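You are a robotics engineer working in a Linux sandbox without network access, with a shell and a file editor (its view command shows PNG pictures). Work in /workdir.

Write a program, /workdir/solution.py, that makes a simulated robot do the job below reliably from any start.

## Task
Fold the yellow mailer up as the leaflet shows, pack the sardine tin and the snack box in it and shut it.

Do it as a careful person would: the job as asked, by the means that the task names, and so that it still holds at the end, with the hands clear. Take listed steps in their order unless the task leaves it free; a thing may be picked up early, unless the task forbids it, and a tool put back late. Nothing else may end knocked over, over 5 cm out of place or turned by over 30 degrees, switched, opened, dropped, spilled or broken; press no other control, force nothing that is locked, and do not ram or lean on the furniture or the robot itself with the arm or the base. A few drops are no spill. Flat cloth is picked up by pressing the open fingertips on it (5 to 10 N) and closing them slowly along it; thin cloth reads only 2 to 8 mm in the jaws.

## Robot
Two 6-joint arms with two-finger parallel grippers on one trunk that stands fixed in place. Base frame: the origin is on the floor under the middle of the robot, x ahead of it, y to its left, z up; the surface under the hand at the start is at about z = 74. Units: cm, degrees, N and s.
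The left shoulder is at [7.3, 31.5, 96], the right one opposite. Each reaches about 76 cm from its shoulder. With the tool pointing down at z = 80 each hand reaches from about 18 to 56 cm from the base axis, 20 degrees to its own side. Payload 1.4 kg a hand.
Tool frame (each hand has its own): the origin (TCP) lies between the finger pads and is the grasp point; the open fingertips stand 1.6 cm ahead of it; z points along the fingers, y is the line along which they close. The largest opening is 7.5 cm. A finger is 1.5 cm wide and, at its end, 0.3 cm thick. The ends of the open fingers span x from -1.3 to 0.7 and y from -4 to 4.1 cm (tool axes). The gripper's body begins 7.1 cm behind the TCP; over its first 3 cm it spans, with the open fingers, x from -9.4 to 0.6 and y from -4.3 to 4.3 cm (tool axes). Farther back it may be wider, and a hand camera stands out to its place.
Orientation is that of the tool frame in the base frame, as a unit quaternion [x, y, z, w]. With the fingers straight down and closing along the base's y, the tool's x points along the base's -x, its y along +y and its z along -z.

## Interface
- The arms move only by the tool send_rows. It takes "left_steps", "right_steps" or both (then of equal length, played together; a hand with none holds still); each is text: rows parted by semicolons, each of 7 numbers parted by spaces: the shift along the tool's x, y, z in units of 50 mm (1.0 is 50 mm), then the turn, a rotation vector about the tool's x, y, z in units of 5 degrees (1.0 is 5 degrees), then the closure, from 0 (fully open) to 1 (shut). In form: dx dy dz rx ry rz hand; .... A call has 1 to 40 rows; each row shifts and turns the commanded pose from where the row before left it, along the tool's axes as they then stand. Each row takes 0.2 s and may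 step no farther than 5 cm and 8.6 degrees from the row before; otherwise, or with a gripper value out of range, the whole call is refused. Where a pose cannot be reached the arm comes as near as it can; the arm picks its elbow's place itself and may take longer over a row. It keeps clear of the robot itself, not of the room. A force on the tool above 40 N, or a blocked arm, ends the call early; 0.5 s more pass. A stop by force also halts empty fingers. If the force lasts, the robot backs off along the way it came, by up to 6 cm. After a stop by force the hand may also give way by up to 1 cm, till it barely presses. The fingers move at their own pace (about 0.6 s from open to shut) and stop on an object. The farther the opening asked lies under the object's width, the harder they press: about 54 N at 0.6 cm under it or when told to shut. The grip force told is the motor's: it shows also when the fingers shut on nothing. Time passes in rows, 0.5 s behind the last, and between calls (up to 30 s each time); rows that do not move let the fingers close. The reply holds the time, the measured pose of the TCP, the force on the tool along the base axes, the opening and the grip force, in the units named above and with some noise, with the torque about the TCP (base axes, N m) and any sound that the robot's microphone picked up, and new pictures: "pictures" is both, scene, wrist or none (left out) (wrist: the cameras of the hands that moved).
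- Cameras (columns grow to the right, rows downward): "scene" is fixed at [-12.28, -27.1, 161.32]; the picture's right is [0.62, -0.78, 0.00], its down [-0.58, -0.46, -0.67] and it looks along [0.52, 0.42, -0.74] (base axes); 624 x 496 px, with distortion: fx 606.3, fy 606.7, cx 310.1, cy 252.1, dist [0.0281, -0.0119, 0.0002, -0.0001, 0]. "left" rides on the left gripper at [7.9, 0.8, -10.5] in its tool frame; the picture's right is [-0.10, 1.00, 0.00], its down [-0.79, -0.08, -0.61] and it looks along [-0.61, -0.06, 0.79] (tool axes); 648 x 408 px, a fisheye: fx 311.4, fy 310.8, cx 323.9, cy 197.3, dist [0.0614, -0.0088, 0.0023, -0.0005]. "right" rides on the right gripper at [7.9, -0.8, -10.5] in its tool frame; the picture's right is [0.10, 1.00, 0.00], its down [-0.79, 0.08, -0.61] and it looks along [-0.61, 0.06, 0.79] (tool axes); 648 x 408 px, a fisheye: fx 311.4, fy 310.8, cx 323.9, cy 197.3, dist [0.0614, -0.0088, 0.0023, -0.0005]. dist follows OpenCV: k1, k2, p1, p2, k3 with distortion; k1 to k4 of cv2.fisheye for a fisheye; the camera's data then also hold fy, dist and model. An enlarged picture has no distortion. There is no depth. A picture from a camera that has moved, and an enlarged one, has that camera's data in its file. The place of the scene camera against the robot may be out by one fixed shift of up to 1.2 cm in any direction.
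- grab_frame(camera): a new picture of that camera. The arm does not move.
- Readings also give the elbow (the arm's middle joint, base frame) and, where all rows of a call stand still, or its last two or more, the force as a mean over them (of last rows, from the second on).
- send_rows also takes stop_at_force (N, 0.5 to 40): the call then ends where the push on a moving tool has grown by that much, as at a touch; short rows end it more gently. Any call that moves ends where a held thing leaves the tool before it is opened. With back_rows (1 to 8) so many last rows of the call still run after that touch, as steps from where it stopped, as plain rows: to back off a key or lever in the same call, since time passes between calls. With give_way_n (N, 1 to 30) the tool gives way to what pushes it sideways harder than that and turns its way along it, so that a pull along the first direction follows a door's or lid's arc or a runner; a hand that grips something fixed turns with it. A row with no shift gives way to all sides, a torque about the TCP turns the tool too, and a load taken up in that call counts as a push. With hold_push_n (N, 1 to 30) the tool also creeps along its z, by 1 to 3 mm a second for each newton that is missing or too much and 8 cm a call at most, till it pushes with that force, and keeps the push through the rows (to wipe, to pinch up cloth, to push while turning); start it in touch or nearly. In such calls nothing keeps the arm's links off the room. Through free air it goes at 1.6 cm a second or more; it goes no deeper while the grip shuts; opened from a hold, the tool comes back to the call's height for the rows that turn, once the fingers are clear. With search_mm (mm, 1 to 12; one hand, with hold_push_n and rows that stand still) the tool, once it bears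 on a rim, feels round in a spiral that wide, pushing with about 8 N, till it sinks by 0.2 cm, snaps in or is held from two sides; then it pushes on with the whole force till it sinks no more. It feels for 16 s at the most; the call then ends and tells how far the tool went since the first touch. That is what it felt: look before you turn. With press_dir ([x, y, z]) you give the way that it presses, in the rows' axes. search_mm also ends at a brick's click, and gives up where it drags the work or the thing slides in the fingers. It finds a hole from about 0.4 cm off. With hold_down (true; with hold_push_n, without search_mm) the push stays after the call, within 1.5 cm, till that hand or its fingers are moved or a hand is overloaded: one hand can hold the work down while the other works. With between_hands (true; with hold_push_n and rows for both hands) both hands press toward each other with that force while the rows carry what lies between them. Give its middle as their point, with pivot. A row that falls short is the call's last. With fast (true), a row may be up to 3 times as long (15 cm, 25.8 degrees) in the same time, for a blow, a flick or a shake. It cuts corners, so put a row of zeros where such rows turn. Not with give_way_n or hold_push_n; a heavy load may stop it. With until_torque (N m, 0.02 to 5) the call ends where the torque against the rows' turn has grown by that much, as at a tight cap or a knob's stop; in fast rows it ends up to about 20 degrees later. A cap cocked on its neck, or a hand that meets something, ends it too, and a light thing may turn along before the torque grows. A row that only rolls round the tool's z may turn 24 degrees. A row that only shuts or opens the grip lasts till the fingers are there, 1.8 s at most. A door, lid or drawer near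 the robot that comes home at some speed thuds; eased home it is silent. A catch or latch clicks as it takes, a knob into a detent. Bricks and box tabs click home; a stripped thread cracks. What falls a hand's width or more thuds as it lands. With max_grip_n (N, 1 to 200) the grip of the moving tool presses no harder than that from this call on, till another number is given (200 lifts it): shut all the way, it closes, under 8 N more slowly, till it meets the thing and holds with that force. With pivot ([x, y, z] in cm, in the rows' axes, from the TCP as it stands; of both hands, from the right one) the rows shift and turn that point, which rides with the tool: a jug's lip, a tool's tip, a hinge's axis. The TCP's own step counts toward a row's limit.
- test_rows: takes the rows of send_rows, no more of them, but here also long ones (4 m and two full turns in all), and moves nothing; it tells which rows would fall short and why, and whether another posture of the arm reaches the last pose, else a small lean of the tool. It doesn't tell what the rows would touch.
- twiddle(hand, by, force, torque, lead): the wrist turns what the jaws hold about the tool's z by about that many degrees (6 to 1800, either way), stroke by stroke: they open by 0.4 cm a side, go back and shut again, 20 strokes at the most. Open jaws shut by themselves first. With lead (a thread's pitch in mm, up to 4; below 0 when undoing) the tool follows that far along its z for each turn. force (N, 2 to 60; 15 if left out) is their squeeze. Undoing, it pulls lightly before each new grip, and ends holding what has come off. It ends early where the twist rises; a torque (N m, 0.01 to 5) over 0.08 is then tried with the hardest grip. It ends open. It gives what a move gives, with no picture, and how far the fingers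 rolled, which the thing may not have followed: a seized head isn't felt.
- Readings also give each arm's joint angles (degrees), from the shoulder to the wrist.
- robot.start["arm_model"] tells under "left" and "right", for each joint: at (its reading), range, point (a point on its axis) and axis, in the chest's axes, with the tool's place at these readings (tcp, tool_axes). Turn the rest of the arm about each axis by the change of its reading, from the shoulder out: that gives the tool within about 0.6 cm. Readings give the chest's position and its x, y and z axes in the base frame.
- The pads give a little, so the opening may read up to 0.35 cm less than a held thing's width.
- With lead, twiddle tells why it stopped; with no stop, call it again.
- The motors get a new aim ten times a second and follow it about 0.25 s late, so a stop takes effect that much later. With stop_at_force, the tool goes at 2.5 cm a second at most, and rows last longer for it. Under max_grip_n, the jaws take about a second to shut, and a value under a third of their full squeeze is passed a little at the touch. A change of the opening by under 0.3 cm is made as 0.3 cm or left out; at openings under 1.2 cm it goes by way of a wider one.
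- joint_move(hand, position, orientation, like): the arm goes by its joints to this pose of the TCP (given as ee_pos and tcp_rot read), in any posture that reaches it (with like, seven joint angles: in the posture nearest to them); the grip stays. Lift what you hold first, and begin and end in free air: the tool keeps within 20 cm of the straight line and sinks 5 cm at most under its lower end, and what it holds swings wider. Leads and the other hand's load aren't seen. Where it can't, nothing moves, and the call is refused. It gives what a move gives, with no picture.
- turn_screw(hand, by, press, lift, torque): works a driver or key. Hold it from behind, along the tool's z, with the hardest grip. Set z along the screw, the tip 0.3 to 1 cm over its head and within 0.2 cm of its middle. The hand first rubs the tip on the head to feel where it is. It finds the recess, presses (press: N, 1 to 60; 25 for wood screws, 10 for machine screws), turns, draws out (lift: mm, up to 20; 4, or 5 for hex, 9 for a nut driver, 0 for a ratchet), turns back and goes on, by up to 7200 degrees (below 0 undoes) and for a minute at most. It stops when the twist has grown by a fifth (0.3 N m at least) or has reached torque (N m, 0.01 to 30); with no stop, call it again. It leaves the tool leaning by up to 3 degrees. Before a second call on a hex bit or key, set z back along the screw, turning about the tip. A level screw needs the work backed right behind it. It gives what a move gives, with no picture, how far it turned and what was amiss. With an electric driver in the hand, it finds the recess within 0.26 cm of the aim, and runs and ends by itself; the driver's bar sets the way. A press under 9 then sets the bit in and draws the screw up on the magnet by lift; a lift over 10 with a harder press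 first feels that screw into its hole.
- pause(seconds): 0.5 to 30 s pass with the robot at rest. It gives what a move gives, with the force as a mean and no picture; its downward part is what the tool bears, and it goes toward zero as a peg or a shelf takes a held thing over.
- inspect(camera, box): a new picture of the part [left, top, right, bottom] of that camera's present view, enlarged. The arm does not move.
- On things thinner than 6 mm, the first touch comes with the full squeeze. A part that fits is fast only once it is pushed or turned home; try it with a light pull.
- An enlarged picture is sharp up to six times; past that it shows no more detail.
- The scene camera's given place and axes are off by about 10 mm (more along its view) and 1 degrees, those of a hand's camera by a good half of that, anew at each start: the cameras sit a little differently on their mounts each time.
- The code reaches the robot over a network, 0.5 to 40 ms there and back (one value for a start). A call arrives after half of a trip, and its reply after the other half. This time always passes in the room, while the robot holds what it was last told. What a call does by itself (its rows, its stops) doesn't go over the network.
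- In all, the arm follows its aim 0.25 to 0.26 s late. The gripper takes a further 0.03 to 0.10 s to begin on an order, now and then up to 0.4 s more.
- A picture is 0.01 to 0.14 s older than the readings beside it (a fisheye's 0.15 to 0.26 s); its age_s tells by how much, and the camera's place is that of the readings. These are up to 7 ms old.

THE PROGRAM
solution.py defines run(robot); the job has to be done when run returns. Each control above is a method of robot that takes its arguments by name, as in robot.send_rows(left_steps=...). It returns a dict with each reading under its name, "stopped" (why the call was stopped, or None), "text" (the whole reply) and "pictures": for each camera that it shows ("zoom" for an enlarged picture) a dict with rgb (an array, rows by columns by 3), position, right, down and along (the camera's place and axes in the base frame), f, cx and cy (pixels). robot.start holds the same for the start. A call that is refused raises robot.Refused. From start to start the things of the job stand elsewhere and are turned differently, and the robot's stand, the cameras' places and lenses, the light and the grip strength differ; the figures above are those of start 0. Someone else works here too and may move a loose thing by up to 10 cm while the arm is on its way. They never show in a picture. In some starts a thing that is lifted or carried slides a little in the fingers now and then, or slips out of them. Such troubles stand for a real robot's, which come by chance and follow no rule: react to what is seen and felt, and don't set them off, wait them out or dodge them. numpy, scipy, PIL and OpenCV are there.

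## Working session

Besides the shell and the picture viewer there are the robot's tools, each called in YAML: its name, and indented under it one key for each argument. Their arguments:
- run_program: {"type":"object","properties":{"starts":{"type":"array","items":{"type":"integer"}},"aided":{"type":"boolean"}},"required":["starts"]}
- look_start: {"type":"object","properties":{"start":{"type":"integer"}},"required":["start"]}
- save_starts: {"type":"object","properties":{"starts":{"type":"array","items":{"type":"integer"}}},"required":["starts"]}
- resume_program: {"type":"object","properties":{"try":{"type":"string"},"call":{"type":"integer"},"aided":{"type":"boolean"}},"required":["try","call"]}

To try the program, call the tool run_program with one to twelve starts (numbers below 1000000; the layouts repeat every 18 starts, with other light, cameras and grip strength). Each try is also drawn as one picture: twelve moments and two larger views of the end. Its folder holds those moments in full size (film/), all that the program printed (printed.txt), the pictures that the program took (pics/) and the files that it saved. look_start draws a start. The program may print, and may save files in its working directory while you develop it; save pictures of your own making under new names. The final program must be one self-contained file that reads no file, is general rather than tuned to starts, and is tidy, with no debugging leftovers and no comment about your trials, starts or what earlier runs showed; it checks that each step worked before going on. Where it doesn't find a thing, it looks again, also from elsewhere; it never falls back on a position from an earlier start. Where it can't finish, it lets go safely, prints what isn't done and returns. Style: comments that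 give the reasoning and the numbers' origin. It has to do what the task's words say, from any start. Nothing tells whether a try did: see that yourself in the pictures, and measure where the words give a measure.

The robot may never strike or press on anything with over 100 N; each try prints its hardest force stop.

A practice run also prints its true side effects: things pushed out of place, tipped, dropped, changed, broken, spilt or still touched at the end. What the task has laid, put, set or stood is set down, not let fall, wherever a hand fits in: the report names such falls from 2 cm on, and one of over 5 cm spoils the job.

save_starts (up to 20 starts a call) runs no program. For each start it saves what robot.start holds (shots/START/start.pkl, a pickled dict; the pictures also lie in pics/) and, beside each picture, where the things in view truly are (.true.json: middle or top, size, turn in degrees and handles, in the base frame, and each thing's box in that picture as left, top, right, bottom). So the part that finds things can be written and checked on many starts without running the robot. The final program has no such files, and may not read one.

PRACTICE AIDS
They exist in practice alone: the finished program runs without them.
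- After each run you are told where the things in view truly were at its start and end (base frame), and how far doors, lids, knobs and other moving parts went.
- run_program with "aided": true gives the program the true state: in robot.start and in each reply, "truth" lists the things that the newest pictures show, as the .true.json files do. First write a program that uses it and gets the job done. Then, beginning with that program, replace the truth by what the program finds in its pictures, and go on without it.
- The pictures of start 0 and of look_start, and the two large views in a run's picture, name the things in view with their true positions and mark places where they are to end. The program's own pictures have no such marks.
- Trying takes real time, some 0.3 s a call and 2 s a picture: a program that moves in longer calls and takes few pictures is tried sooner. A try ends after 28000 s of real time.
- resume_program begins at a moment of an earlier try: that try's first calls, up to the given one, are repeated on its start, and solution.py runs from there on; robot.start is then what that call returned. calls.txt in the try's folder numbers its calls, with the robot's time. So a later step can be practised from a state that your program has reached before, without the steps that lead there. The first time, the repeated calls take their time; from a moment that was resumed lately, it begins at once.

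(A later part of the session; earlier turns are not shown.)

```bash
cd /workdir; cat src/p3_vision.py src/p5_job.py dev/h.py dev/build.sh solution.py
```

```text
# ---------------------------------------------------------------- seeing

def camera_pose(picture):
    axes = np.array([picture["right"], picture["down"], picture["along"]]).T
    return pose(picture["position"], Rotation.from_matrix(axes).as_matrix())


# The bench as a map: x and y of its cells, 1 cm each.
MAP_X, MAP_Y = np.arange(-10.0, 96), np.arange(-75.0, 76)


class View:
    """A picture, the pose of its camera, and which of its pixels have which thing's colour."""

    def __init__(self, picture, camera):
        self.lens, self.camera = picture, camera
        self.rgb = cv2.GaussianBlur(picture["rgb"].astype(np.float32), (0, 0), 0.7)
        hue, saturation, value = np.moveaxis(cv2.cvtColor(self.rgb, cv2.COLOR_RGB2HSV), -1, 0)
        self.yellow = (hue > 33) & (hue < 68) & (saturation > 0.55) & (value > 40)
        self.green = (hue > 80) & (hue < 175) & (saturation > 0.1) & (saturation < 0.6) & (value > 45)
        self.blue = (hue > 195) & (hue < 240) & (saturation > 0.4) & (value > 50)
        self.red = ((hue < 16) | (hue > 345)) & (saturation > 0.55) & (value > 60)
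        self.dark = (value < 85) & ~(self.yellow | self.green)          # a hand, mostly

    def project(self, points, camera=None):
        x, y, z = np.moveaxis(apply(inv(self.camera if camera is None else camera), points), -1, 0)
        k, r = self.lens.get("dist", np.zeros(5)), np.hypot(x, y) + 1e-9
        if self.lens.get("model") == "fisheye":
            t = np.arctan2(r, z)
            scale = t * np.polyval([k[3], k[2], k[1], k[0], 1], t * t) / r
        else:
            z = np.maximum(z, 0.7 * r)          # what lies far outside stays outside
            scale = np.polyval([k[1], k[0], 1], (r / z) ** 2) / z
        f = self.lens["f"]
        return np.stack([f * x * scale + self.lens["cx"], self.lens.get("fy", f) * y * scale + self.lens["cy"]], -1)

    def at(self, layer, points):
        """The layer's values where the points show; 0 outside the picture."""
        u = self.project(points)
        return map_coordinates(layer.astype(np.float32), [u[..., 1], u[..., 0]], order=1)

    def from_above(self, layer, z=TABLE, xs=MAP_X, ys=MAP_Y):
        return self.at(layer, np.stack([*np.meshgrid(xs, ys, indexing="ij"), np.full((len(xs), len(ys)), z)], -1))


def footprint(frame, xs=MAP_X, ys=MAP_Y):
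    """The cells that the flat blank covers."""
    return panel_at(apply(inv(frame), np.stack([*np.meshgrid(xs, ys, indexing="ij"), np.zeros((len(xs), len(ys)))], -1))) >= 0


def draw_panels():
    """The flat blank at 20 pixels a cm, each panel drawn with its number."""
    image = np.full((1400, 1400), -1, np.int16)
    for number, (*_, outline) in enumerate(PANELS.values()):
        cv2.fillPoly(image, [np.round(np.array(outline)[:, ::-1] * 20 + 700).astype(np.int32)], number)
    return image


def panel_at(points):
    i = np.clip(np.round(points[..., :2] * 20 + 700), 0, 1399).astype(int)
    return PANEL_IMAGE[i[..., 0], i[..., 1]]


def edge_samples():
    """Points every 0.6 cm along all panels' edges: panel's number, point, direction, outward direction."""
    found = []
    for number, (*_, outline) in enumerate(PANELS.values()):
        corners = np.c_[outline, np.zeros(len(outline))]
        sense = np.sign(np.cross(corners, np.roll(corners, -1, 0))[:, 2].sum())
        for a, b in zip(corners, np.roll(corners, -1, 0)):
            along = (b - a) / length(b - a)
            for t in np.linspace(0, 1, int(length(b - a) / 0.6) + 2)[1:-1]:
                found.append((number, a + t * (b - a), along, sense * np.cross(along, [0, 0, 1])))
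    return [np.array(column) for column in zip(*found)]


PANEL_IMAGE = draw_panels()
EDGE_PANEL, EDGE_POINT, EDGE_ALONG, EDGE_OUT = edge_samples()


def find_blank(views, near=None):
    """The flat blank's frame to 1 cm and 2 degrees: its shape is to be yellow, a band round it not."""
    seen = np.clip(sum(v.from_above(1.0 * v.yellow - v.green, TABLE + CARD) for v in views), -1, 1).astype(np.float32)
    cells, best = np.arange(-34.0, 35), (-np.inf,)
    for angle in np.arange(-180, 180, 4) if near is None else heading(near) + np.arange(-30, 31, 3):
        inside = footprint(flat(0, 0, angle), cells, cells).astype(np.float32)
        score = cv2.filter2D(seen, -1, 2 * inside - cv2.dilate(inside, np.ones((7, 7))), borderType=cv2.BORDER_CONSTANT)
        i, j = np.unravel_index(score.argmax(), score.shape)
        best = max(best, (score[i, j] / inside.sum(), MAP_X[i], MAP_Y[j], angle))
    return flat(*best[1:]) if best[0] > 0.4 else None


def panel_frames(angles):
    placed = fold(angles)
    return np.array([placed[name] for name in PANELS])


def outline(frames, eye):
    """The edge samples that stand against the background as seen from the eye (mailer's frame)."""
    F = frames[EDGE_PANEL]
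    along, out = (np.einsum("nij,nj->ni", F[:, :3, :3], v) for v in (EDGE_ALONG, EDGE_OUT))
    ray = np.einsum("nij,nj->ni", F[:, :3, :3], EDGE_POINT) + F[:, :3, 3] - eye
    facing = (ray * F[:, :3, 2]).sum(1) / length(ray)
    flat_points = EDGE_POINT + np.outer(facing < 0, [0, 0, CARD])        # on the face that is seen
    ray += F[:, :3, 2] * flat_points[:, 2:]
    side = np.cross(ray, along)
    side *= (np.sign((side * out).sum(1)) / length(side))[:, None]
    free = np.abs(facing) > 0.2
    for number, frame in enumerate(frames):
        start = apply(inv(frame), eye)
        for offset in (0.35, 0.8):
            d = (ray + offset * side) @ frame[:3, :3]
            t = (CARD / 2 - start[2]) / (d[:, 2] + 1e-9)
            free &= (t < 0) | (panel_at(start + t[:, None] * d) != number)
    return EDGE_PANEL[free], flat_points[free], side[free]


def find_edges(view, pixels, normals, reach):
    """Where, within reach along each normal, the card's yellow ends against something that is no hand."""
    s = np.arange(-reach - 4, reach + 4.01, 0.5)
    line = pixels[:, None] + s[None, :, None] * normals[:, None]
    R, G, B = (map_coordinates(view.rgb[..., c], [line[..., 1], line[..., 0]], order=1, cval=np.nan) for c in range(3))
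    yellow = np.minimum(R, G) - B
    inner, outer = np.s_[:, :-16], np.s_[:, 16:]
    drop = np.nan_to_num(yellow[:, 6:-10] - yellow[:, 10:-6]) * (yellow[inner] > 35) * (yellow[outer] < 0.35 * yellow[inner])
    drop *= (G[outer] > 0.45 * G[inner]) | (G[outer] > 1.15 * R[outer])
    k, i = np.clip(drop.argmax(1), 1, drop.shape[1] - 2), np.arange(len(pixels))
    a, b, c = drop[i, k - 1], drop[i, k], drop[i, k + 1]
    found = (b > 14) & (a > 0) & (c > 0) & (b >= a) & (b >= c)
    return pixels + (s[8:-8][k] + 0.25 * (a - c) / np.where(found, a - 2 * b + c - 1e-6, 1))[:, None] * normals, found


def fit_outline(view, frame, angles, spread, loose, reaches):
    """Moves the mailer's frame and its loose creases till its outline lies on the picture's edges.

    spread (x, y, z, three turns) and loose {crease: degrees} tell how far off these may be.
    Gives the frame, the angles, how many edge points fit, and how exactly each unknown is known."""
    x, spread = np.zeros(6 + len(loose)), np.r_[spread, list(loose.values())]

    def model(x):
        return frame @ twist(x[:6]), {**angles, **{name: angles[name] + d for name, d in zip(loose, x[6:])}}

    def show(x, panels, points, shift=0):
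        moved, turned = model(x)
        F = panel_frames(turned)[panels]
        return view.project(apply(moved, np.einsum("nij,nj->ni", F[:, :3, :3], points) + F[:, :3, 3] + shift))

    for reach in reaches:
        moved, turned = model(x)
        panels, points, sides = outline(panel_frames(turned), apply(inv(moved), view.camera[:3, 3]))
        pixels = show(x, panels, points)
        normals = show(x, panels, points, 0.05 * sides) - pixels
        normals /= length(normals)[:, None]
        edges, found = find_edges(view, pixels, normals, reach)
        panels, points, edges, normals = panels[found], points[found], edges[found], normals[found]
        soft = max(0.5, reach / 6)
        for _ in range(4):          # Gauss-Newton; points far off count less
            pixels = show(x, panels, points)
            miss = ((edges - pixels) * normals).sum(1)
            J = np.array([((show(x + 0.01 * e, panels, points) - pixels) * normals).sum(1) / 0.01 for e in np.eye(len(x))]).T
            weight = 1 / (1 + (miss / soft) ** 2) / (3 * soft) ** 2         # neighbouring points err together
            H = J.T @ (J * weight[:, None]) + np.diag(spread ** -2.0)
            x = x + np.linalg.solve(H, J.T @ (weight * miss) - x / spread ** 2)
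    return *model(x), int((np.abs(miss) < 1.5).sum()), np.sqrt(np.diag(np.linalg.inv(H)))


def find_fingertips(views, mount, opening):
    """Each open finger's end in the tool frame and in the picture. Of all the pictures only the fingers stay dark."""
    bright, tips = np.percentile([v.rgb[..., 1] for v in views], 75, axis=0).astype(np.float32), []
    for sign in (1, -1):
        point = np.array([0.65, sign * (opening / 2 + 0.1), 1.55])
        u, v = np.round(views[0].project(point, mount)).astype(int)
        patch = cv2.resize(bright[v - 32:v + 40, u - 34:u + 34], None, fx=6, fy=6)
        blobs = cv2.connectedComponents((patch < (np.percentile(patch[-40:], 15) + np.median(patch[:60])) / 2).astype(np.uint8))[1]
        if blobs[-1].any():
            finger = blobs == np.bincount(blobs[-1][blobs[-1] > 0]).argmax()
            row = np.flatnonzero(finger.any(1))[0]
            column = np.nonzero(finger[row:row + 12])[1].mean()
            tips.append((point, np.array([u - 34 + (column + 0.5) / 6 - 0.5, v - 32 + row / 6 - 0.5])))
    return tips


def calibrate(sightings, frames):
    """Fits both arms to what their cameras saw of the blank, and gives the blank's frames more exactly.

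    sightings: {arm: [(readings, view, the blank's frame as its camera saw it, index into frames)]}"""
    arms = list(sightings)
    tips = {arm: find_fingertips([s[1] for s in sightings[arm]], arm.mount, 7.5) for arm in arms}
    weights = {arm: [weight_torques(*chain(arm.sign, s[0])) for s in sightings[arm]] for arm in arms}

    def blanks(x):
        return [frame @ flat(*d, 0) for frame, d in zip(frames, x[24 * len(arms):].reshape(-1, 3))]

    def misses(x):
        out, where = [0.1 * x[24 * len(arms):]], blanks(x)
        for arm, fit in zip(arms, x[:24 * len(arms)].reshape(-1, 24)):
            mount = arm.mount @ twist(fit[6:12])
            for (q, view, seen, index), torques in zip(sightings[arm], weights[arm]):
                D = inv(arm.model(q, torques, fit)) @ where[index] @ inv(seen) @ inv(mount)
                out += [D[:3, 3] / 0.06, np.degrees(cv2.Rodrigues(D[:3, :3])[0].ravel()) / 0.15]
            out += [(fit - FIT_MEAN) / FIT_SPREAD] + [(view.project(p, mount) - pixel) / 0.5 for p, pixel in tips[arm]]
        return np.concatenate(out)

    best = least_squares(misses, np.concatenate([arm.fit for arm in arms] + [np.zeros(3 * len(frames))]),
                         loss="soft_l1", f_scale=3, max_nfev=10)
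    for arm, fit in zip(arms, best.x[:24 * len(arms)].reshape(-1, 24)):
        arm.refit(fit)
    return blanks(best.x), best.fun


# ---------------------------------------------------------------- the job

# Views of the blank that tell most about the arms: the tool's lean away from the shoulder, its
# lean to the outside, its roll, and the distance from the TCP to the blank.
FIRST_VIEWS = [(-10, 0, 0, 17), (-10, -20, -50, 15), (-25, 30, 50, 15), (-25, 0, 100, 15)]
SECOND_VIEWS = [(-10, -20, -100, 15), (-25, 0, -100, 15), (-10, 30, -50, 15), (-30, 50, 60, 20), (-40, 30, 100, 15),
                (-10, 0, 100, 15)]


class Job(Rig):

    def __init__(self, robot):
        super().__init__(robot)
        self.box = None             # the mailer's frame
        self.views, self.frames, self.sightings = [], [], {arm: [] for arm in self.arms}

    def go(self, arm, ways, **options):
        return self.both({arm: ways}, **options)

    def both(self, plan, **options):
        """As move, with ways in the mailer's frame, written for the left hand and mirrored for the right."""
        return self.move({arm: [self.placed(arm, w) for w in (ways if isinstance(ways, list) else [ways])]
                          for arm, ways in plan.items()}, **options)

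    def placed(self, arm, w):
        return (w if arm.sign > 0 else w.mirrored()).moved(self.box)

    def other(self, arm):
        return self.right if arm is self.left else self.left

    def look(self, arm):
        self.move({arm: arm.aim}, still=2)          # the picture is a quarter of a second old
        view = View(self.call("grab_frame", camera=arm.name)["pictures"][arm.name], arm.camera())
        self.views.append(view)
        return view

    def look_from_scene(self):
        picture = self.call("grab_frame", camera="scene")["pictures"]["scene"]
        return View(picture, camera_pose(picture))

    def rest(self, arm):
        """High and to its own side, out of the other arm's way."""
        return way([31, 40 * arm.sign, TABLE + 22], rot(z=-30 * arm.sign) @ DOWN, 7.5)

    def viewpoint(self, arm, target, lean, aside, roll, distance):
        toward = np.degrees(np.arctan2(target[1] - 30 * arm.sign, target[0] - 6))
        R = rot(z=toward) @ rot(y=lean) @ rot(-aside * arm.sign) @ rot(z=roll * arm.sign) @ DOWN
        return way(target, R, 7.5, pt=[-4, 0, distance])

    def search(self):
        views = [View(p, camera_pose(p)) for p in self.robot.start["pictures"].values()]
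        self.move({arm: self.rest(arm) for arm in self.arms})
        views.append(self.look_from_scene())
        self.box = find_blank(views)
        if self.box is None:
            raise Trouble("the mailer is not to be seen")

    def survey(self, viewpoints):
        """Both cameras look at the flat blank from several sides, to learn where the hands truly are."""
        self.frames.append(self.box)
        for arm in self.arms:
            for viewpoint in viewpoints:
                targets = [self.box[:3, 3] * (1 - t) + t * np.array([38, 5 * arm.sign, TABLE]) for t in (0, 0.4, 0.8)]
                ways = [w for w in (self.viewpoint(arm, p + [2, 0, 0], *viewpoint) for p in targets) if arm.margin(w) > 6]
                if not ways:
                    continue
                self.move({arm: ways[0].but(pt=TIP)}, step=4, turn=8)
                view = self.look(arm)
                frame = find_blank([view], self.box)
                if frame is None:
                    continue
                frame, _, count, _ = fit_outline(view, frame, {}, [3, 3, 3, 6, 6, 6], {}, (24, 12, 6, 3))
                if count < 60:
                    continue
                self.sightings[arm].append((arm.q, view, inv(view.camera) @ frame, len(self.frames) - 1))
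            self.move({arm: self.rest(arm)}, step=4, turn=8)
        self.frames, self.misses = calibrate(self.sightings, self.frames)
        self.box = self.frames[-1]

    def drag(self, goal):
        """The open fingertips press on the floor panel and slide the flat blank to the goal."""
        arm = self.left if self.box[1, 3] > -6 else self.right
        touch = way([0, 0, CARD], rot(z=-90) @ DOWN, 7.5)
        self.go(arm, touch.moved(pose([0, 0, 9])), step=4, turn=8)
        self.go(arm, touch.moved(pose([0, 0, 1])))
        self.go(arm, touch.but(force=[0, 0, -8]), step=0.3, still=2)
        self.box = goal
        self.go(arm, touch.but(force=[0, 0, -8]), step=1, turn=2, still=2)
        self.go(arm, touch, still=1)
        self.go(arm, touch.moved(pose([0, 0, 9])))
"""harness: logging, truth, save/resume"""
import sol,pickle,sys,time,os
from sol import *
np.set_printoptions(suppress=True,precision=2,linewidth=220)
AB={'front wall':'FW','back wall':'BW','lid':'L','tuck flap':'T'}
for s_ in('left','right'):
    for n_,k_ in(('front ear','FE'),('back ear','BE'),('outer wall','O'),('wall top','P'),('inner wall','I'),('lid wing','W')): AB[f'{s_} {n_}']=s_[0]+k_
class Dev(Job):
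    quiet=False
    def __init__(s,robot,load=None):
        s.f=open('log.txt','w');s.n=0;s.truth={};s.now={};s.note(robot.start);s.start=int(os.getcwd().split('start')[-1])
        if load:
            s.robot,s.reply=robot,robot.start
            vars(s).update(pickle.load(open(f'/workdir/runs/{load[0]:03d}_start{s.start}/{load[1]}.state','rb')));s.note(robot.start)
            for a in s.arms: a.update(robot.start)
        else: super().__init__(robot)
    def save(s,name):
        for v in s.views: pass
        pickle.dump({k:v for k,v in vars(s).items() if k not in('robot','reply','f','start')},open(f'{name}.state','wb'));s.log('SAVED',name,s.n)
    def log(s,*a): print(*a,file=s.f,flush=True)
    def note(s,r):
        if 'truth' in r: s.now={t['name'].replace('yellow mailer ',''):t for t in r['truth']};s.truth.update(s.now)
    def call(s,control,**k):
        r=super().call(control,**k);s.n+=1;s.note(r)
        x=[l for l in r['text'].split('\n') if l and not l.startswith(('time','left_','right_','chest','left joints','right joints','stops so far','stopped in','picture','left:','right:','scene:','zoom:'))]
        s.extra=getattr(s,'extra',[])+([r['stopped']] if r.get('stopped') else [])+[l[:150] for l in x];return r
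    def truebox(s):
        t=s.truth['yellow mailer'];return flat(*t['centre'][:2],t['yaw']+90)
    def angles(s):
        o=' '.join(f"{AB.get(n,n)}{t['now']:.0f}" for n,t in sorted(s.now.items()) if 'now' in t and abs(t['now'])>1.5 and not(n[0] in'lr' and n!='lid' and abs(t['now']-90)<2.6))
        t=s.now.get('yellow mailer')
        if t and s.box is not None:
            D=inv(s.box)@s.truebox();o+=f" dM({D[0,3]:.1f},{D[1,3]:.1f},{heading(D):.0f})"+(f"t{t['tilt']}" if t['tilt'] else '')
        for n in('sardine tin','snack box'):
            if n in s.now:
                c=np.array(s.now[n]['centre']);k='_'+n
                if length(c-getattr(s,k,c*0))>1: o+=f" {n[:3]}{c.round(1).tolist()},{s.now[n]['yaw']:.0f}";setattr(s,k,c)
        return o
    def move(s,plan,**k):
        try: return super().move(plan,**k)
        finally:
            f=sys._getframe(1)
            while f.f_code.co_name in('go','both','move','settle','jaws','reach'): f=f.f_back
            if f.f_code.co_name!='look': s.show(f'{f.f_code.co_name}:{f.f_lineno}',plan)
    def show(s,tag,arms=()):
        o='';B=s.box if s.box is not None else np.eye(4)
        for a in arms:
            p=apply(inv(B)@a.true(),a.aim.pt);e=p-apply(inv(B),a.aim.point);F=B[:3,:3].T@s.reply[a.name+'_force']
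            o+=f" {a.name[0].upper()}({p[0]:.1f},{p[1]:.1f},{p[2]:.1f})"+(f"e({e[0]:.1f},{e[1]:.1f},{e[2]:.1f})" if length(e)>.35 else '')+(f"F({F[0]:.0f},{F[1]:.0f},{F[2]:.0f})" if length(F)>5 else '')+f" o{a.opening}"
        s.log(f"#{s.n} {tag} t{s.reply['time']:.0f}{o} | {s.angles()}",*s.extra);s.extra=[]
    def look(s,arm):
        v=super().look(arm);pickle.dump((v.lens,v.camera,s.box,s.truth,arm.q),open(f'v{s.n:03d}_{arm.name[0]}.pkl','wb'));return v
    def snap(s,name,c=(0,0,3),half=25):
        v=s.look_from_scene();p=apply(s.box,c);u=v.project(p);k=half*v.lens['f']/length(p-v.camera[:3,3])
        r=s.call('inspect',camera='scene',box=[int(b) for b in(max(0,u[0]-k),max(0,u[1]-k*.8),min(624,u[0]+k),min(496,u[1]+k*.8))]);cv2.imwrite(f's{s.n:03d}_{name}.png',r['pictures']['zoom']['rgb'][:,:,::-1])
    def cam(s,arm,name):
        v=s.look(arm);cv2.imwrite(f's{s.n:03d}_{name}.png',v.lens['rgb'][:,:,::-1]);return v
#!/bin/bash
cat /workdir/src/p*.py > /workdir/dev/sol.py
import sys,importlib,traceback
sys.path.insert(0,'/workdir/dev')
def run(robot):
    import exp; importlib.reload(exp)
    try: exp.run(robot)
    except Exception: open('log.txt','a').write(traceback.format_exc()[-900:])
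```

```bash
cd /workdir; cat dev/st.py
```

```text
from bot import *
def wallgrip(th,la=20,y=5,r=2.4,gap=None,force=None,B=np.eye(4),back=0):
    d=np.array([-cosd(la),sind(la),0]);G=grasp(np.array([-6.15-r,y,.15])+back*d,d,[sind(la),cosd(la),0])
    return Way(B@fold({'front':th})['front']@G,gap,force)
def tilt(phi,lift=0): return pose([-6.15,0,.15+lift],rv([0,-phi,0]))@pose([6.15,0,-.15])
def eargrip(th,ep,phi,gap=None,force=None,back=0,al=29,r=3.2,y=12.3):
    d=np.array([sind(al),cosd(al),0]);G=grasp(np.array([6.15+r,y,.15])+back*d,d,[-cosd(al),sind(al),0])
    return Way(tilt(phi)@fold({'back':th,'beL':ep})['beL']@G,gap,force)
def rolled(psi): return pose([6.15,0,.15],rv([0,psi,0]))@pose([-6.15,0,-.15])
def tool(el,az,spin=0):
    """left hand: wrist at elevation el, azimuth az from +Y toward the front; spin 0: camera level, toward the front"""
    d=np.array([-cosd(el)*sind(az),cosd(el)*cosd(az),sind(el)]);x=rv(d*spin)@[-cosd(az),-sind(az),0]
    return np.c_[x,np.cross(-d,x),-d]
def onlid(th,r,y,off=0): return app(fold({'back':th})['back'],[6.15+r,y,-off])
def lidgrip(th,al,r=13.5,y=8,gap=None,force=None,back=0,L=0,flip=1,B=np.eye(4)):
    d=np.array([sind(al),cosd(al),0]);G=grasp(np.array([6.15+r,y,.15])+back*d,d,flip*np.array([-cosd(al),sind(al),0]))
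    return Way(B@fold({'back':th,'lid':L})['lid']@G,gap,force)
LID=[(30,15,17.5,2.2,16,0),(30,15,10.5,2.2,16,0),(50,15,9.8,1.5,17,0),(75,14.3,8.8,1.,20,3),(100,13,8,.7,28,6),(115,12,7.5,.6,40,8),(128,11,7.5,.5,52,10),(138,9.6,7.5,.4,58,10),(147,8.5,7.5,.3,62,10)]
def lidway(k): return way(onlid(*k[:4]),tool(*k[4:]),0)
def onear(n,th,ep,u,r,off):
    s=1 if n=='back' else -1;k=n[0]+'eL'
    return app(fold({n:th,k:ep})[k],[s*(6.15+r),10+u,-off])
BEAR=[(0,8,1.5,1.8,30,2),(0,4.2,1.5,1.8,30,2),(30,4.2,1.5,.8,30,10),(60,4.2,1.5,.6,30,18),(90,4.2,1.4,.4,30,25),(120,4.2,1.4,.3,30,28),(145,4.3,1.4,.4,30,30),(160,4.4,1.4,.5,30,32)]
def bear(k,th=86): return way(onear('back',th,*k[:4]),tool(k[4],k[5],SPIN),0)
SPIN=10
FEAR=[(0,8,3,1.6,42,5),(0,4,3,1.6,42,5),(30,4.1,3,.6,42,5),(60,4.2,3,.6,42,3),(90,4.2,3,.6,42,0),(120,4.2,3,.5,42,-3),(145,4.3,3,.4,42,-6),(160,4.4,3,.3,42,-8)]
def fear(k): return way(onear('front',90,*k[:4]),tool(k[4],k[5],-90),0)
def siderow(lean,la): return rv([-lean,0,0])@rv([0,-la,0])@DOWN
def onside(a,g,u,off,x=-1.5):
    A={'outL':a,'topL':g/2,'inL':g/2};return app(fold(A)['inL'],[x,17.31+u,-off]),A
# outer angle, fold angle, distance along the inner wall, offset, lean, gap
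SIDEP=[(20,0,4,1.6,55,0),(40,0,4,.7,55,0),(65,0,4,.35,55,0),(90,0,4,.3,50,3),(90,30,4,.25,42,6),(90,60,4,.15,34,6.5),(90,85,4,.1,26,6.5),(90,105,4,0,20,6),(90,130,4,0,14,4.8),(90,155,4,0,7,3.1),(90,172,4,0,2,1.8)]
def sideway(k,la=20):
    p,A=onside(*k[:4]);return way(p,siderow(k[4],la),k[5],pt=[.1,-k[5]/2,1.6])
def heel(rho,s=1): return pose([0,-s*10.32,0],rv([s*rho,0,0]))@pose([0,s*10.32,0])
BEAR=[(0,8,2,1.8,30,2),(0,4.2,2,1.8,30,2),(30,4.2,2.4,.6,30,10),(60,4.2,2.8,.4,30,18),(90,4.2,2.8,.3,30,25),(120,4.2,2.2,.3,30,28),(145,4.3,1.3,.4,30,30),(160,4.4,.5,.5,30,32)]
# outer angle, fold angle, distance along the inner wall, offset, lean, gap, lean to the front, X
SIDEP=[(20,0,4,1.6,55,0,22,1),(40,0,4,.7,55,0,28,1.5),(65,0,4,.35,52,0,38,2.2),(90,0,4,.3,46,3,45,2.5),(90,30,4,.25,40,6,45,2.5),(90,60,4,.15,32,6.5,45,2.5),(90,85,4,.1,25,6.5,45,2.5),(90,105,4.1,0,18,6,45,2.5),(90,130,4.3,0,10,4.8,45,2.5),(90,150,4.8,0,3,3.8,45,2.5)]
def sideway(k):
    p,A=onside(*k[:4],k[7]);return way(p,siderow(k[4],k[6]),k[5],pt=[.1,-k[5]/2,1.6])
def sidegrip(gap=None,z=1.4,y=9.95,B=np.eye(4)): return Way(B@at([2.5,y,z],siderow(0,45)),gap)
def sideroll(b,g,h,hold):
    R=siderow(58,22)
    b.move(g,way([1,28,8],R,0),tag='near')
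    b.move(h,hold(heel(11,-1)),tag='heel',step=1,turn=2)
    b.place(g,way([1,27,1.2],R,0),tag='low');b.move(g,way([1,21.5,1.2],R,0),tag='under')
    b.both({g:sideway(SIDEP[0]),h:hold(np.eye(4))},tag='s20',step=1,turn=2)
    for k in SIDEP[1:]: b.move(g,sideway(k),step=1.5,tag=f's{k[0]}/{k[1]}')
    b.move(g,sidegrip(3.2,1.3,9.3),tag='low',still=2,step=.7)
    b.move(g,sidegrip(0,1.3,9.9),tag='close',still=5)
    b.jaw(g,1.2,still=2,tag='ease')
    for f in(5,18):
        w=sidegrip(1.2,.8,9.9);w.force=[0,0,-f];w.pt=np.array([.6,0,-7.1]);b.move(g,w,tag=f'press{f}',step=.5,still=3)
    b.move(g,sidegrip(1.2,1.6),tag='up')
def ears(b,g,th):
    b.move(g,[way([9,22,8],tool(30,2,10),0)],tag='near')
    b.place(g,bear(BEAR[0],th),tag='b0')
    b.move(g,[bear(k,th) for k in BEAR[1:]],step=1.5,tag='bear',still=12)
    b.move(g,[bear(k,th) for k in BEAR[-2:3:-1]]+[way([0,14,4],tool(30,20,10),0)],tag='back',step=2)
    b.move(g,[way([-2,19,9],tool(42,5,-40),0),way([-8,19,6],tool(42,5,-90),0)],tag='over')
    b.place(g,fear(FEAR[0]),tag='f0')
    b.move(g,[fear(k) for k in FEAR[1:]],step=1.5,tag='fear',still=12)
    b.move(g,[fear(k) for k in FEAR[-2:3:-1]]+[way([-1,14,5],tool(42,0,-90),0),way([-1,22,10],tool(42,0,-60),0)],tag='back',step=2)
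BEAR=[(0,8,1.5,1.8,30,2),(0,4.2,1.5,1.8,30,2),(30,4.2,1.5,.8,30,10),(60,4.2,1.5,.6,30,18),(90,4.2,1.4,.4,30,25),(120,4.2,1.4,.3,30,28),(145,4.3,1.4,.4,30,30),(160,4.4,1.4,.5,30,32)]
def onside(a,g,u,off,x=-1.5):
    t=min(.72*g,92);A={'outL':a,'topL':t,'inL':g-t};return app(fold(A)['inL'],[x,17.31+u,-off]),A
SIDEP=[(20,0,4.4,1.5,55,0,22,1),(40,0,4.5,.7,55,0,28,1.5),(65,0,4.6,.3,52,0,38,2.2),(92,0,4.6,.1,46,3,45,2.5),(90,35,4.6,.1,40,6,45,2.5),(90,65,4.6,0,32,7,45,2.5),(90,90,4.6,0,25,7.2,45,2.5),(90,112,4.7,0,18,6.5,45,2.5),(90,135,4.9,0,10,5,45,2.5),(90,152,5.2,0,3,3.8,45,2.5)]
def sideroll(b,g,h,hold):
    R=siderow(58,22)
    b.move(g,way([1,28,8],R,0),tag='near')
    b.move(h,hold(heel(10,-1)),tag='heel',step=1,turn=2)
    b.place(g,way([1,27,1.2],R,0),tag='low');b.move(g,way([1,21.8,1.2],R,0),tag='under')
    b.both({g:sideway(SIDEP[0]),h:hold(np.eye(4))},tag='s20',step=1,turn=2)
    for k in SIDEP[1:]:
        w=sideway(k)
        if k[1]>80: w.force=np.array([0,0,-3.])
        b.move(g,w,step=1.5,tag=f's{k[0]}/{k[1]}')
    w=sidegrip(3.2,1.2,9.3);w.force=np.array([0,0,-3.])
    b.move(g,w,tag='low',still=2,step=.7)
    b.move(g,sidegrip(0,1.2,9.9),tag='close',still=5)
    b.jaw(g,1.2,still=2,tag='ease')
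    for f in(5,18):
        w=sidegrip(1.2,.8,9.9);w.force=[0,0,-f];w.pt=np.array([.6,0,-7.1]);b.move(g,w,tag=f'press{f}',step=.5,still=3)
    b.move(g,sidegrip(1.2,1.6),tag='up')
def front_finger(R,gap): return [.1,-np.sign(R[0,1])*gap/2,1.6]
def onwing(ep,u,off,r=5.2,L=0): return app(fold({'back':88.5,'lid':L,'wingL':ep})['wingL'],[12.44+r,9.21+u,-off])
WING=[(0,8,1.6,5),(0,3.9,1.6,5),(30,4,.3,6),(60,4,.3,6.5),(90,4,.4,6.5),(120,4,.2,5.6),(145,4,.1,3.8)]
def wingway(k,el=18):
    R=tool(el,0,-90);return way(onwing(*k[:3]),R,k[3],pt=front_finger(R,k[3]))
def wingpinch(gap=0): return way([6.3,5.2,11.6],tool(18,0,-90),gap)
# wing angle, distance out, offset, gap, lid angle, force
WING=[(0,8,1.6,5,0,0),(0,4,1.6,5,0,0),(20,4.2,.3,6,13,4),(45,4.2,.3,7,16,4),(70,4.2,.3,7.5,11,4),(95,4.1,.3,7.5,3,4),(120,4,.2,6.2,0,4),(145,4,.1,4.2,0,4)]
def wingway(k,el=18):
    R=tool(el,0,-90);return way(onwing(*k[:3],L=k[4]),R,k[3],k[5]*np.array([-cosd(k[0]),-sind(k[0]),0]),pt=front_finger(R,k[3]))
def tuckgrip(L,T,gap=None,de=10,u=3.6,y=7.0,flip=1,back=0,force=None,off=0):
    d=np.array([-sind(de),cosd(de),0]);G=grasp(np.array([24.36+u,y,.15+off])+back*d,d,flip*np.array([cosd(de),sind(de),0]))
    return Way(fold({'back':89.5,'lid':L,'tuck':T})['tuck']@G,gap,force)
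def ontuck(L,T,u,y=0,off=0): return app(fold({'back':89.5,'lid':L,'tuck':T})['tuck'],[24.36+u,y,-off])
def pusher(L,T,el,u=3.4,off=0,Mt=0,Ml=0,y=0,gap=7.5,az=0):
    """tips on the tuck's outer face; the force follows from the two creases' moments"""
    a=L+T;n=np.array([-cosd(a),0,-sind(a)]);t=np.array([-sind(a),0,cosd(a)])
    Fn=Mt/u*100;Ft=(Ml*100-Fn*(u+11.92*cosd(T)))/(11.92*sind(T))
    d=np.array([-cosd(el)*cosd(az),cosd(el)*sind(az),sind(el)]);G=grasp(ontuck(L,T,u,y,off),d,np.cross([0,1,0],d)*-1,[-.3,0,1.6])
    return Way(G,gap,Fn*n+Ft*t,[-.3,0,1.6])
def backstop(X=6.3,lean=25,gap=5,y=1.5,force=None,z=.8):
    """left hand: outer face of the front finger against the top of the back wall"""
    R=rv([-lean,0,0])@ori(-90);return Way(at([X+gap/2+2.3,y,z],R),gap,force,[-4,0,-4.6])
def pusher(L,T,el,u=3.4,off=0,Mt=0,Ml=0,y=0,az=45,spin=0):
    """tips on the tuck's outer face; the force follows from the two creases' moments"""
    a=L+T;n=np.array([-cosd(a),0,-sind(a)]);t=np.array([-sind(a),0,cosd(a)])
    Fn=Mt/u*100;Ft=(Ml*100-Fn*(u+11.92*cosd(T)))/(11.92*sind(T))
    return way(ontuck(L,T,u,y,off),tool(el,az,spin),0,Fn*n+Ft*t)
def pack(b,h,name,z,grip):
    M=b.M;t=b.truth[name];w=t['size'][1]
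    def ways(yaw): return [Way(flat(*t['centre'][:2],yaw)@at([0,0,zz],ori(0)),7.5) for zz in(12,.35)]
    yaw=max((t['yaw'],t['yaw']+180),key=lambda y:min(ik(h,v.T)[1] for v in ways(y)))
    b.M=np.eye(4);W=ways(yaw)
    b.move(h,Way(pose([0,0,5])@W[0].T,7.5),mirror=False,tag='above');b.place(h,Way(pose([0,0,-8])@W[0].T,7.5),mirror=False,tag='near');b.place(h,W[1],mirror=False,tag='down')
    b.jaw(h,0,still=8,max_grip_n=grip,tag='grip');b.log(b.last[h+'_grasp_force'])
    b.move(h,Way(W[0].T),mirror=False,tag='lift');b.M=M;b.box()
    R=ori(-90)
    b.move(h,[way([-3,19,12],R),way([-3,0,12],R)],tag='over');b.place(h,way([-.2,0,7.5],R),tag='over')
    b.place(h,way([-.2,0,z+1.4],R),tag='in',step=1.5);b.move(h,way([-.2,0,z+.3],R,force=[0,0,-2]),tag='set',step=.5,still=2)
    b.jaw(h,w+.7,still=3,tag='open',max_grip_n=200);b.move(h,[way([-.3,0,8],R,w+.7),way([-4,0,12],R,w+.7),way([-6,32,14],R,3)],tag='out');b.log(b.truth[name])
def holdfront(b,h):
    b.box();b.move(h,[wallgrip(89,42,4,gap=3,back=12),wallgrip(89,42,4,gap=3,back=7)],tag='pre');b.place(h,wallgrip(89,42,4,gap=2.6),tag='in');b.jaw(h,0,still=4,max_grip_n=200);b.box()
def letgo(b,h):
    b.jaw(h,2.6,still=3);b.box();b.move(h,wallgrip(89,42,4,gap=2.6,back=12),tag='letgo')
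def carry(b,h,x,y,a):
    b.move(h,wallgrip(89,42,4,B=pose([0,0,.4])),tag='up');b.M=flat(x,y,a);b.move(h,wallgrip(89,42,4,B=pose([0,0,.4])),tag='carry',step=1,turn=2);b.place(h,wallgrip(89,42,4),tag='down');b.box()
def wing(b,g,gap):
    b.move(g,[way([2,22,12],tool(25,0,-90),5)],tag='out')
    b.place(g,wingway(WING[0]),tag='w0')
    b.move(g,[wingway(k) for k in WING[1:]],step=1.5,tag='w145')
    b.move(g,wingpinch(3.2),tag='pre',step=1,still=2)
    b.move(g,wingpinch(gap),tag='pinch',max_grip_n=20,still=20)
    b.move(g,[wingway((*k[:4],0,0)) for k in WING[:4:-1]]+[wingway((60,5,.6,7.5,0,0)),way([2,22,12],tool(25,0,-90),5)],tag='back',step=1.5,max_grip_n=200)
def backstop(X=0,y=1.2,force=None): return way([6.9+X,y,3.1],tool(20,0,0),0,force)
class Servo:
    def __init__(s,b): s.b=b;s.bias={'left':np.zeros(3),'right':np.zeros(3)}
    def to(s,W,tag='',n=3,tol=.15,gain=.8,**k):
        b=s.b
        for i in range(n):
            V={h:w.on(h) for h,w in W.items()}
            b.both({h:Way(pose(s.bias[h])@v.T,v.gap,v.force,v.pt) for h,v in V.items()},mirror=False,tag=tag if i==0 else 'more',**k)
            E={h:app(v.T,v.pt)-app(b.where(h),v.pt) for h,v in V.items()}
            if max(np.linalg.norm(e) for e in E.values())<tol: break
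            for h in E: s.bias[h]=np.clip(s.bias[h]+gain*E[h],-4,4)
def vee(L,T,el=None,u=3.8,off=0,gap=4.3,y=-3,lean=0):
    """front fingertip on the tuck; the pitch is such that the rear fingertip touches the lid"""
    p=ontuck(L,T,u,y,off)
    if el is None:
        n=np.array([cosd(L-.5),0,sind(L-.5)]);d=(.15-(p-[6.15,0,6.44])@n)/gap
        el=90-(L-np.degrees(np.arccos(np.clip(d,-1,1))))
    R=rv([0,el-90,0])@rv([-lean,0,0])@ori(-90)
    return way(p,R,gap,None,front_finger(R,gap))
def lidpress(L,r=10,gap=7.5,y=-3,el=70,force=None):
    R=rv([0,el-90,0])@ori(-90);p=app(fold({'back':89.5,'lid':L})['lid'],[12.44+r,y,0])
    return way(p,R,gap,force,np.array(front_finger(R,gap))*[1,-1,1])
def corner(L,T,u=4.3,a=3.4,y=-3,lean=25,off=0,up=0,force=None):
    """front tip on the tuck u from the crease, rear tip on the lid a from it; up: turn that lifts the rear tip"""
    F=fold({'back':89.5,'lid':L,'tuck':T});p=app(F['tuck'],[24.36+u,y,-off]);q=app(F['lid'],[24.36-a,y,-off]);d=q-p
    gap=min(7.5,np.linalg.norm(d));R=rv([0,-np.degrees(np.arctan2(d[2],d[0]))-up,0])@rv([-lean,0,0])@ori(-90)
    return way(p,R,gap,force,[.6,front_finger(R,gap)[1],1.6])
def padpush(L,T,u=4.3,y=-3,lean=25,off=0,over=1.5,k=1,gap=7.5):
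    """front pad's tip on the tuck; the rear tip stays `over` clear of the lid's plane"""
    p=ontuck(L,T,u,y,off);n=np.array([cosd(L-.5),0,sind(L-.5)]);d=(.15+over-(p-[6.15,0,6.44])@n)/gap
    el=np.clip(90-(L-np.degrees(np.arccos(np.clip(d,-1,1)))),0,200)
    el=min(el,np.interp(L+T,[40,110,150],[45,70,80]))
    R=rv([0,el-90,0])@rv([-lean,0,0])@ori(-90)
    F=pusher(L,T,45,u,Mt=np.interp(T,[41,80,110],[0,.16,.22]),Ml=np.interp(L,[0,20,70],[0,.16,.22])).force*k
    return way(p,R,gap,F,[.6,front_finger(R,gap)[1],1.6])
def shutway(L,T,up=0,off=0,u=4.,a=4.,k=.8):
    F=pusher(L,T,45,u,Mt=np.interp(T,[41,80,110],[0,.16,.22]),Ml=np.interp(L,[0,20,70],[0,.16,.22])).force*k
    return corner(L,T,u,a,off=off,up=up,force=F)
SHUT=[(10,45,85),(20,50,70),(29,55,55),(35,65,40),(39,80,22),(42,95,8),(45,107,0),(53,108,0),(61,108,0),(67,106,0)]
def shutway(L,T,up=0,k=.6,a=4.,off=0,u=3.7):
    F=pusher(L,T,45,u,Mt=np.interp(T,[41,80,110],[0,.16,.22]),Ml=np.interp(L,[0,20,70],[0,.16,.22])).force*[k,0,.7]
    return corner(L,T,u,a,off=off,up=up,force=F)
SHUT=[(10,45,85),(20,50,70),(29,55,55),(35,65,40),(39,80,22),(42,95,8),(46,105,0,.5),(52,107,0,.3,4.3),(58,107,0,.3,4.6),(64,107,0,.3,5),(69,104,0,.3,5.5)]
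def biased(w,bias):
    p=app(w.T,w.pt);return Way(pose(p+bias[:3],rv(bias[3:]))@pose(-p)@w.T,w.gap,w.force,w.pt)
def miss(b,g,w):
    T=b.where(g);return np.r_[app(w.T,w.pt)-app(T,w.pt),Rot.from_matrix(w.T[:3,:3]@T[:3,:3].T).as_rotvec(degrees=True)]
def drive(L,X,Z,gap,force,y=-3,lean=25):
    p=np.array([X,y,Z]);n=np.array([cosd(L-.5),0,sind(L-.5)]);d=(.15-(p-[6.15,0,6.44])@n)/gap
    el=90-(L-np.degrees(np.arccos(np.clip(d,-1,1))));R=rv([0,el-90,0])@rv([-lean,0,0])@ori(-90)
    return way(p,R,gap,np.array(force,float),[.6,front_finger(R,gap)[1],1.6])
```

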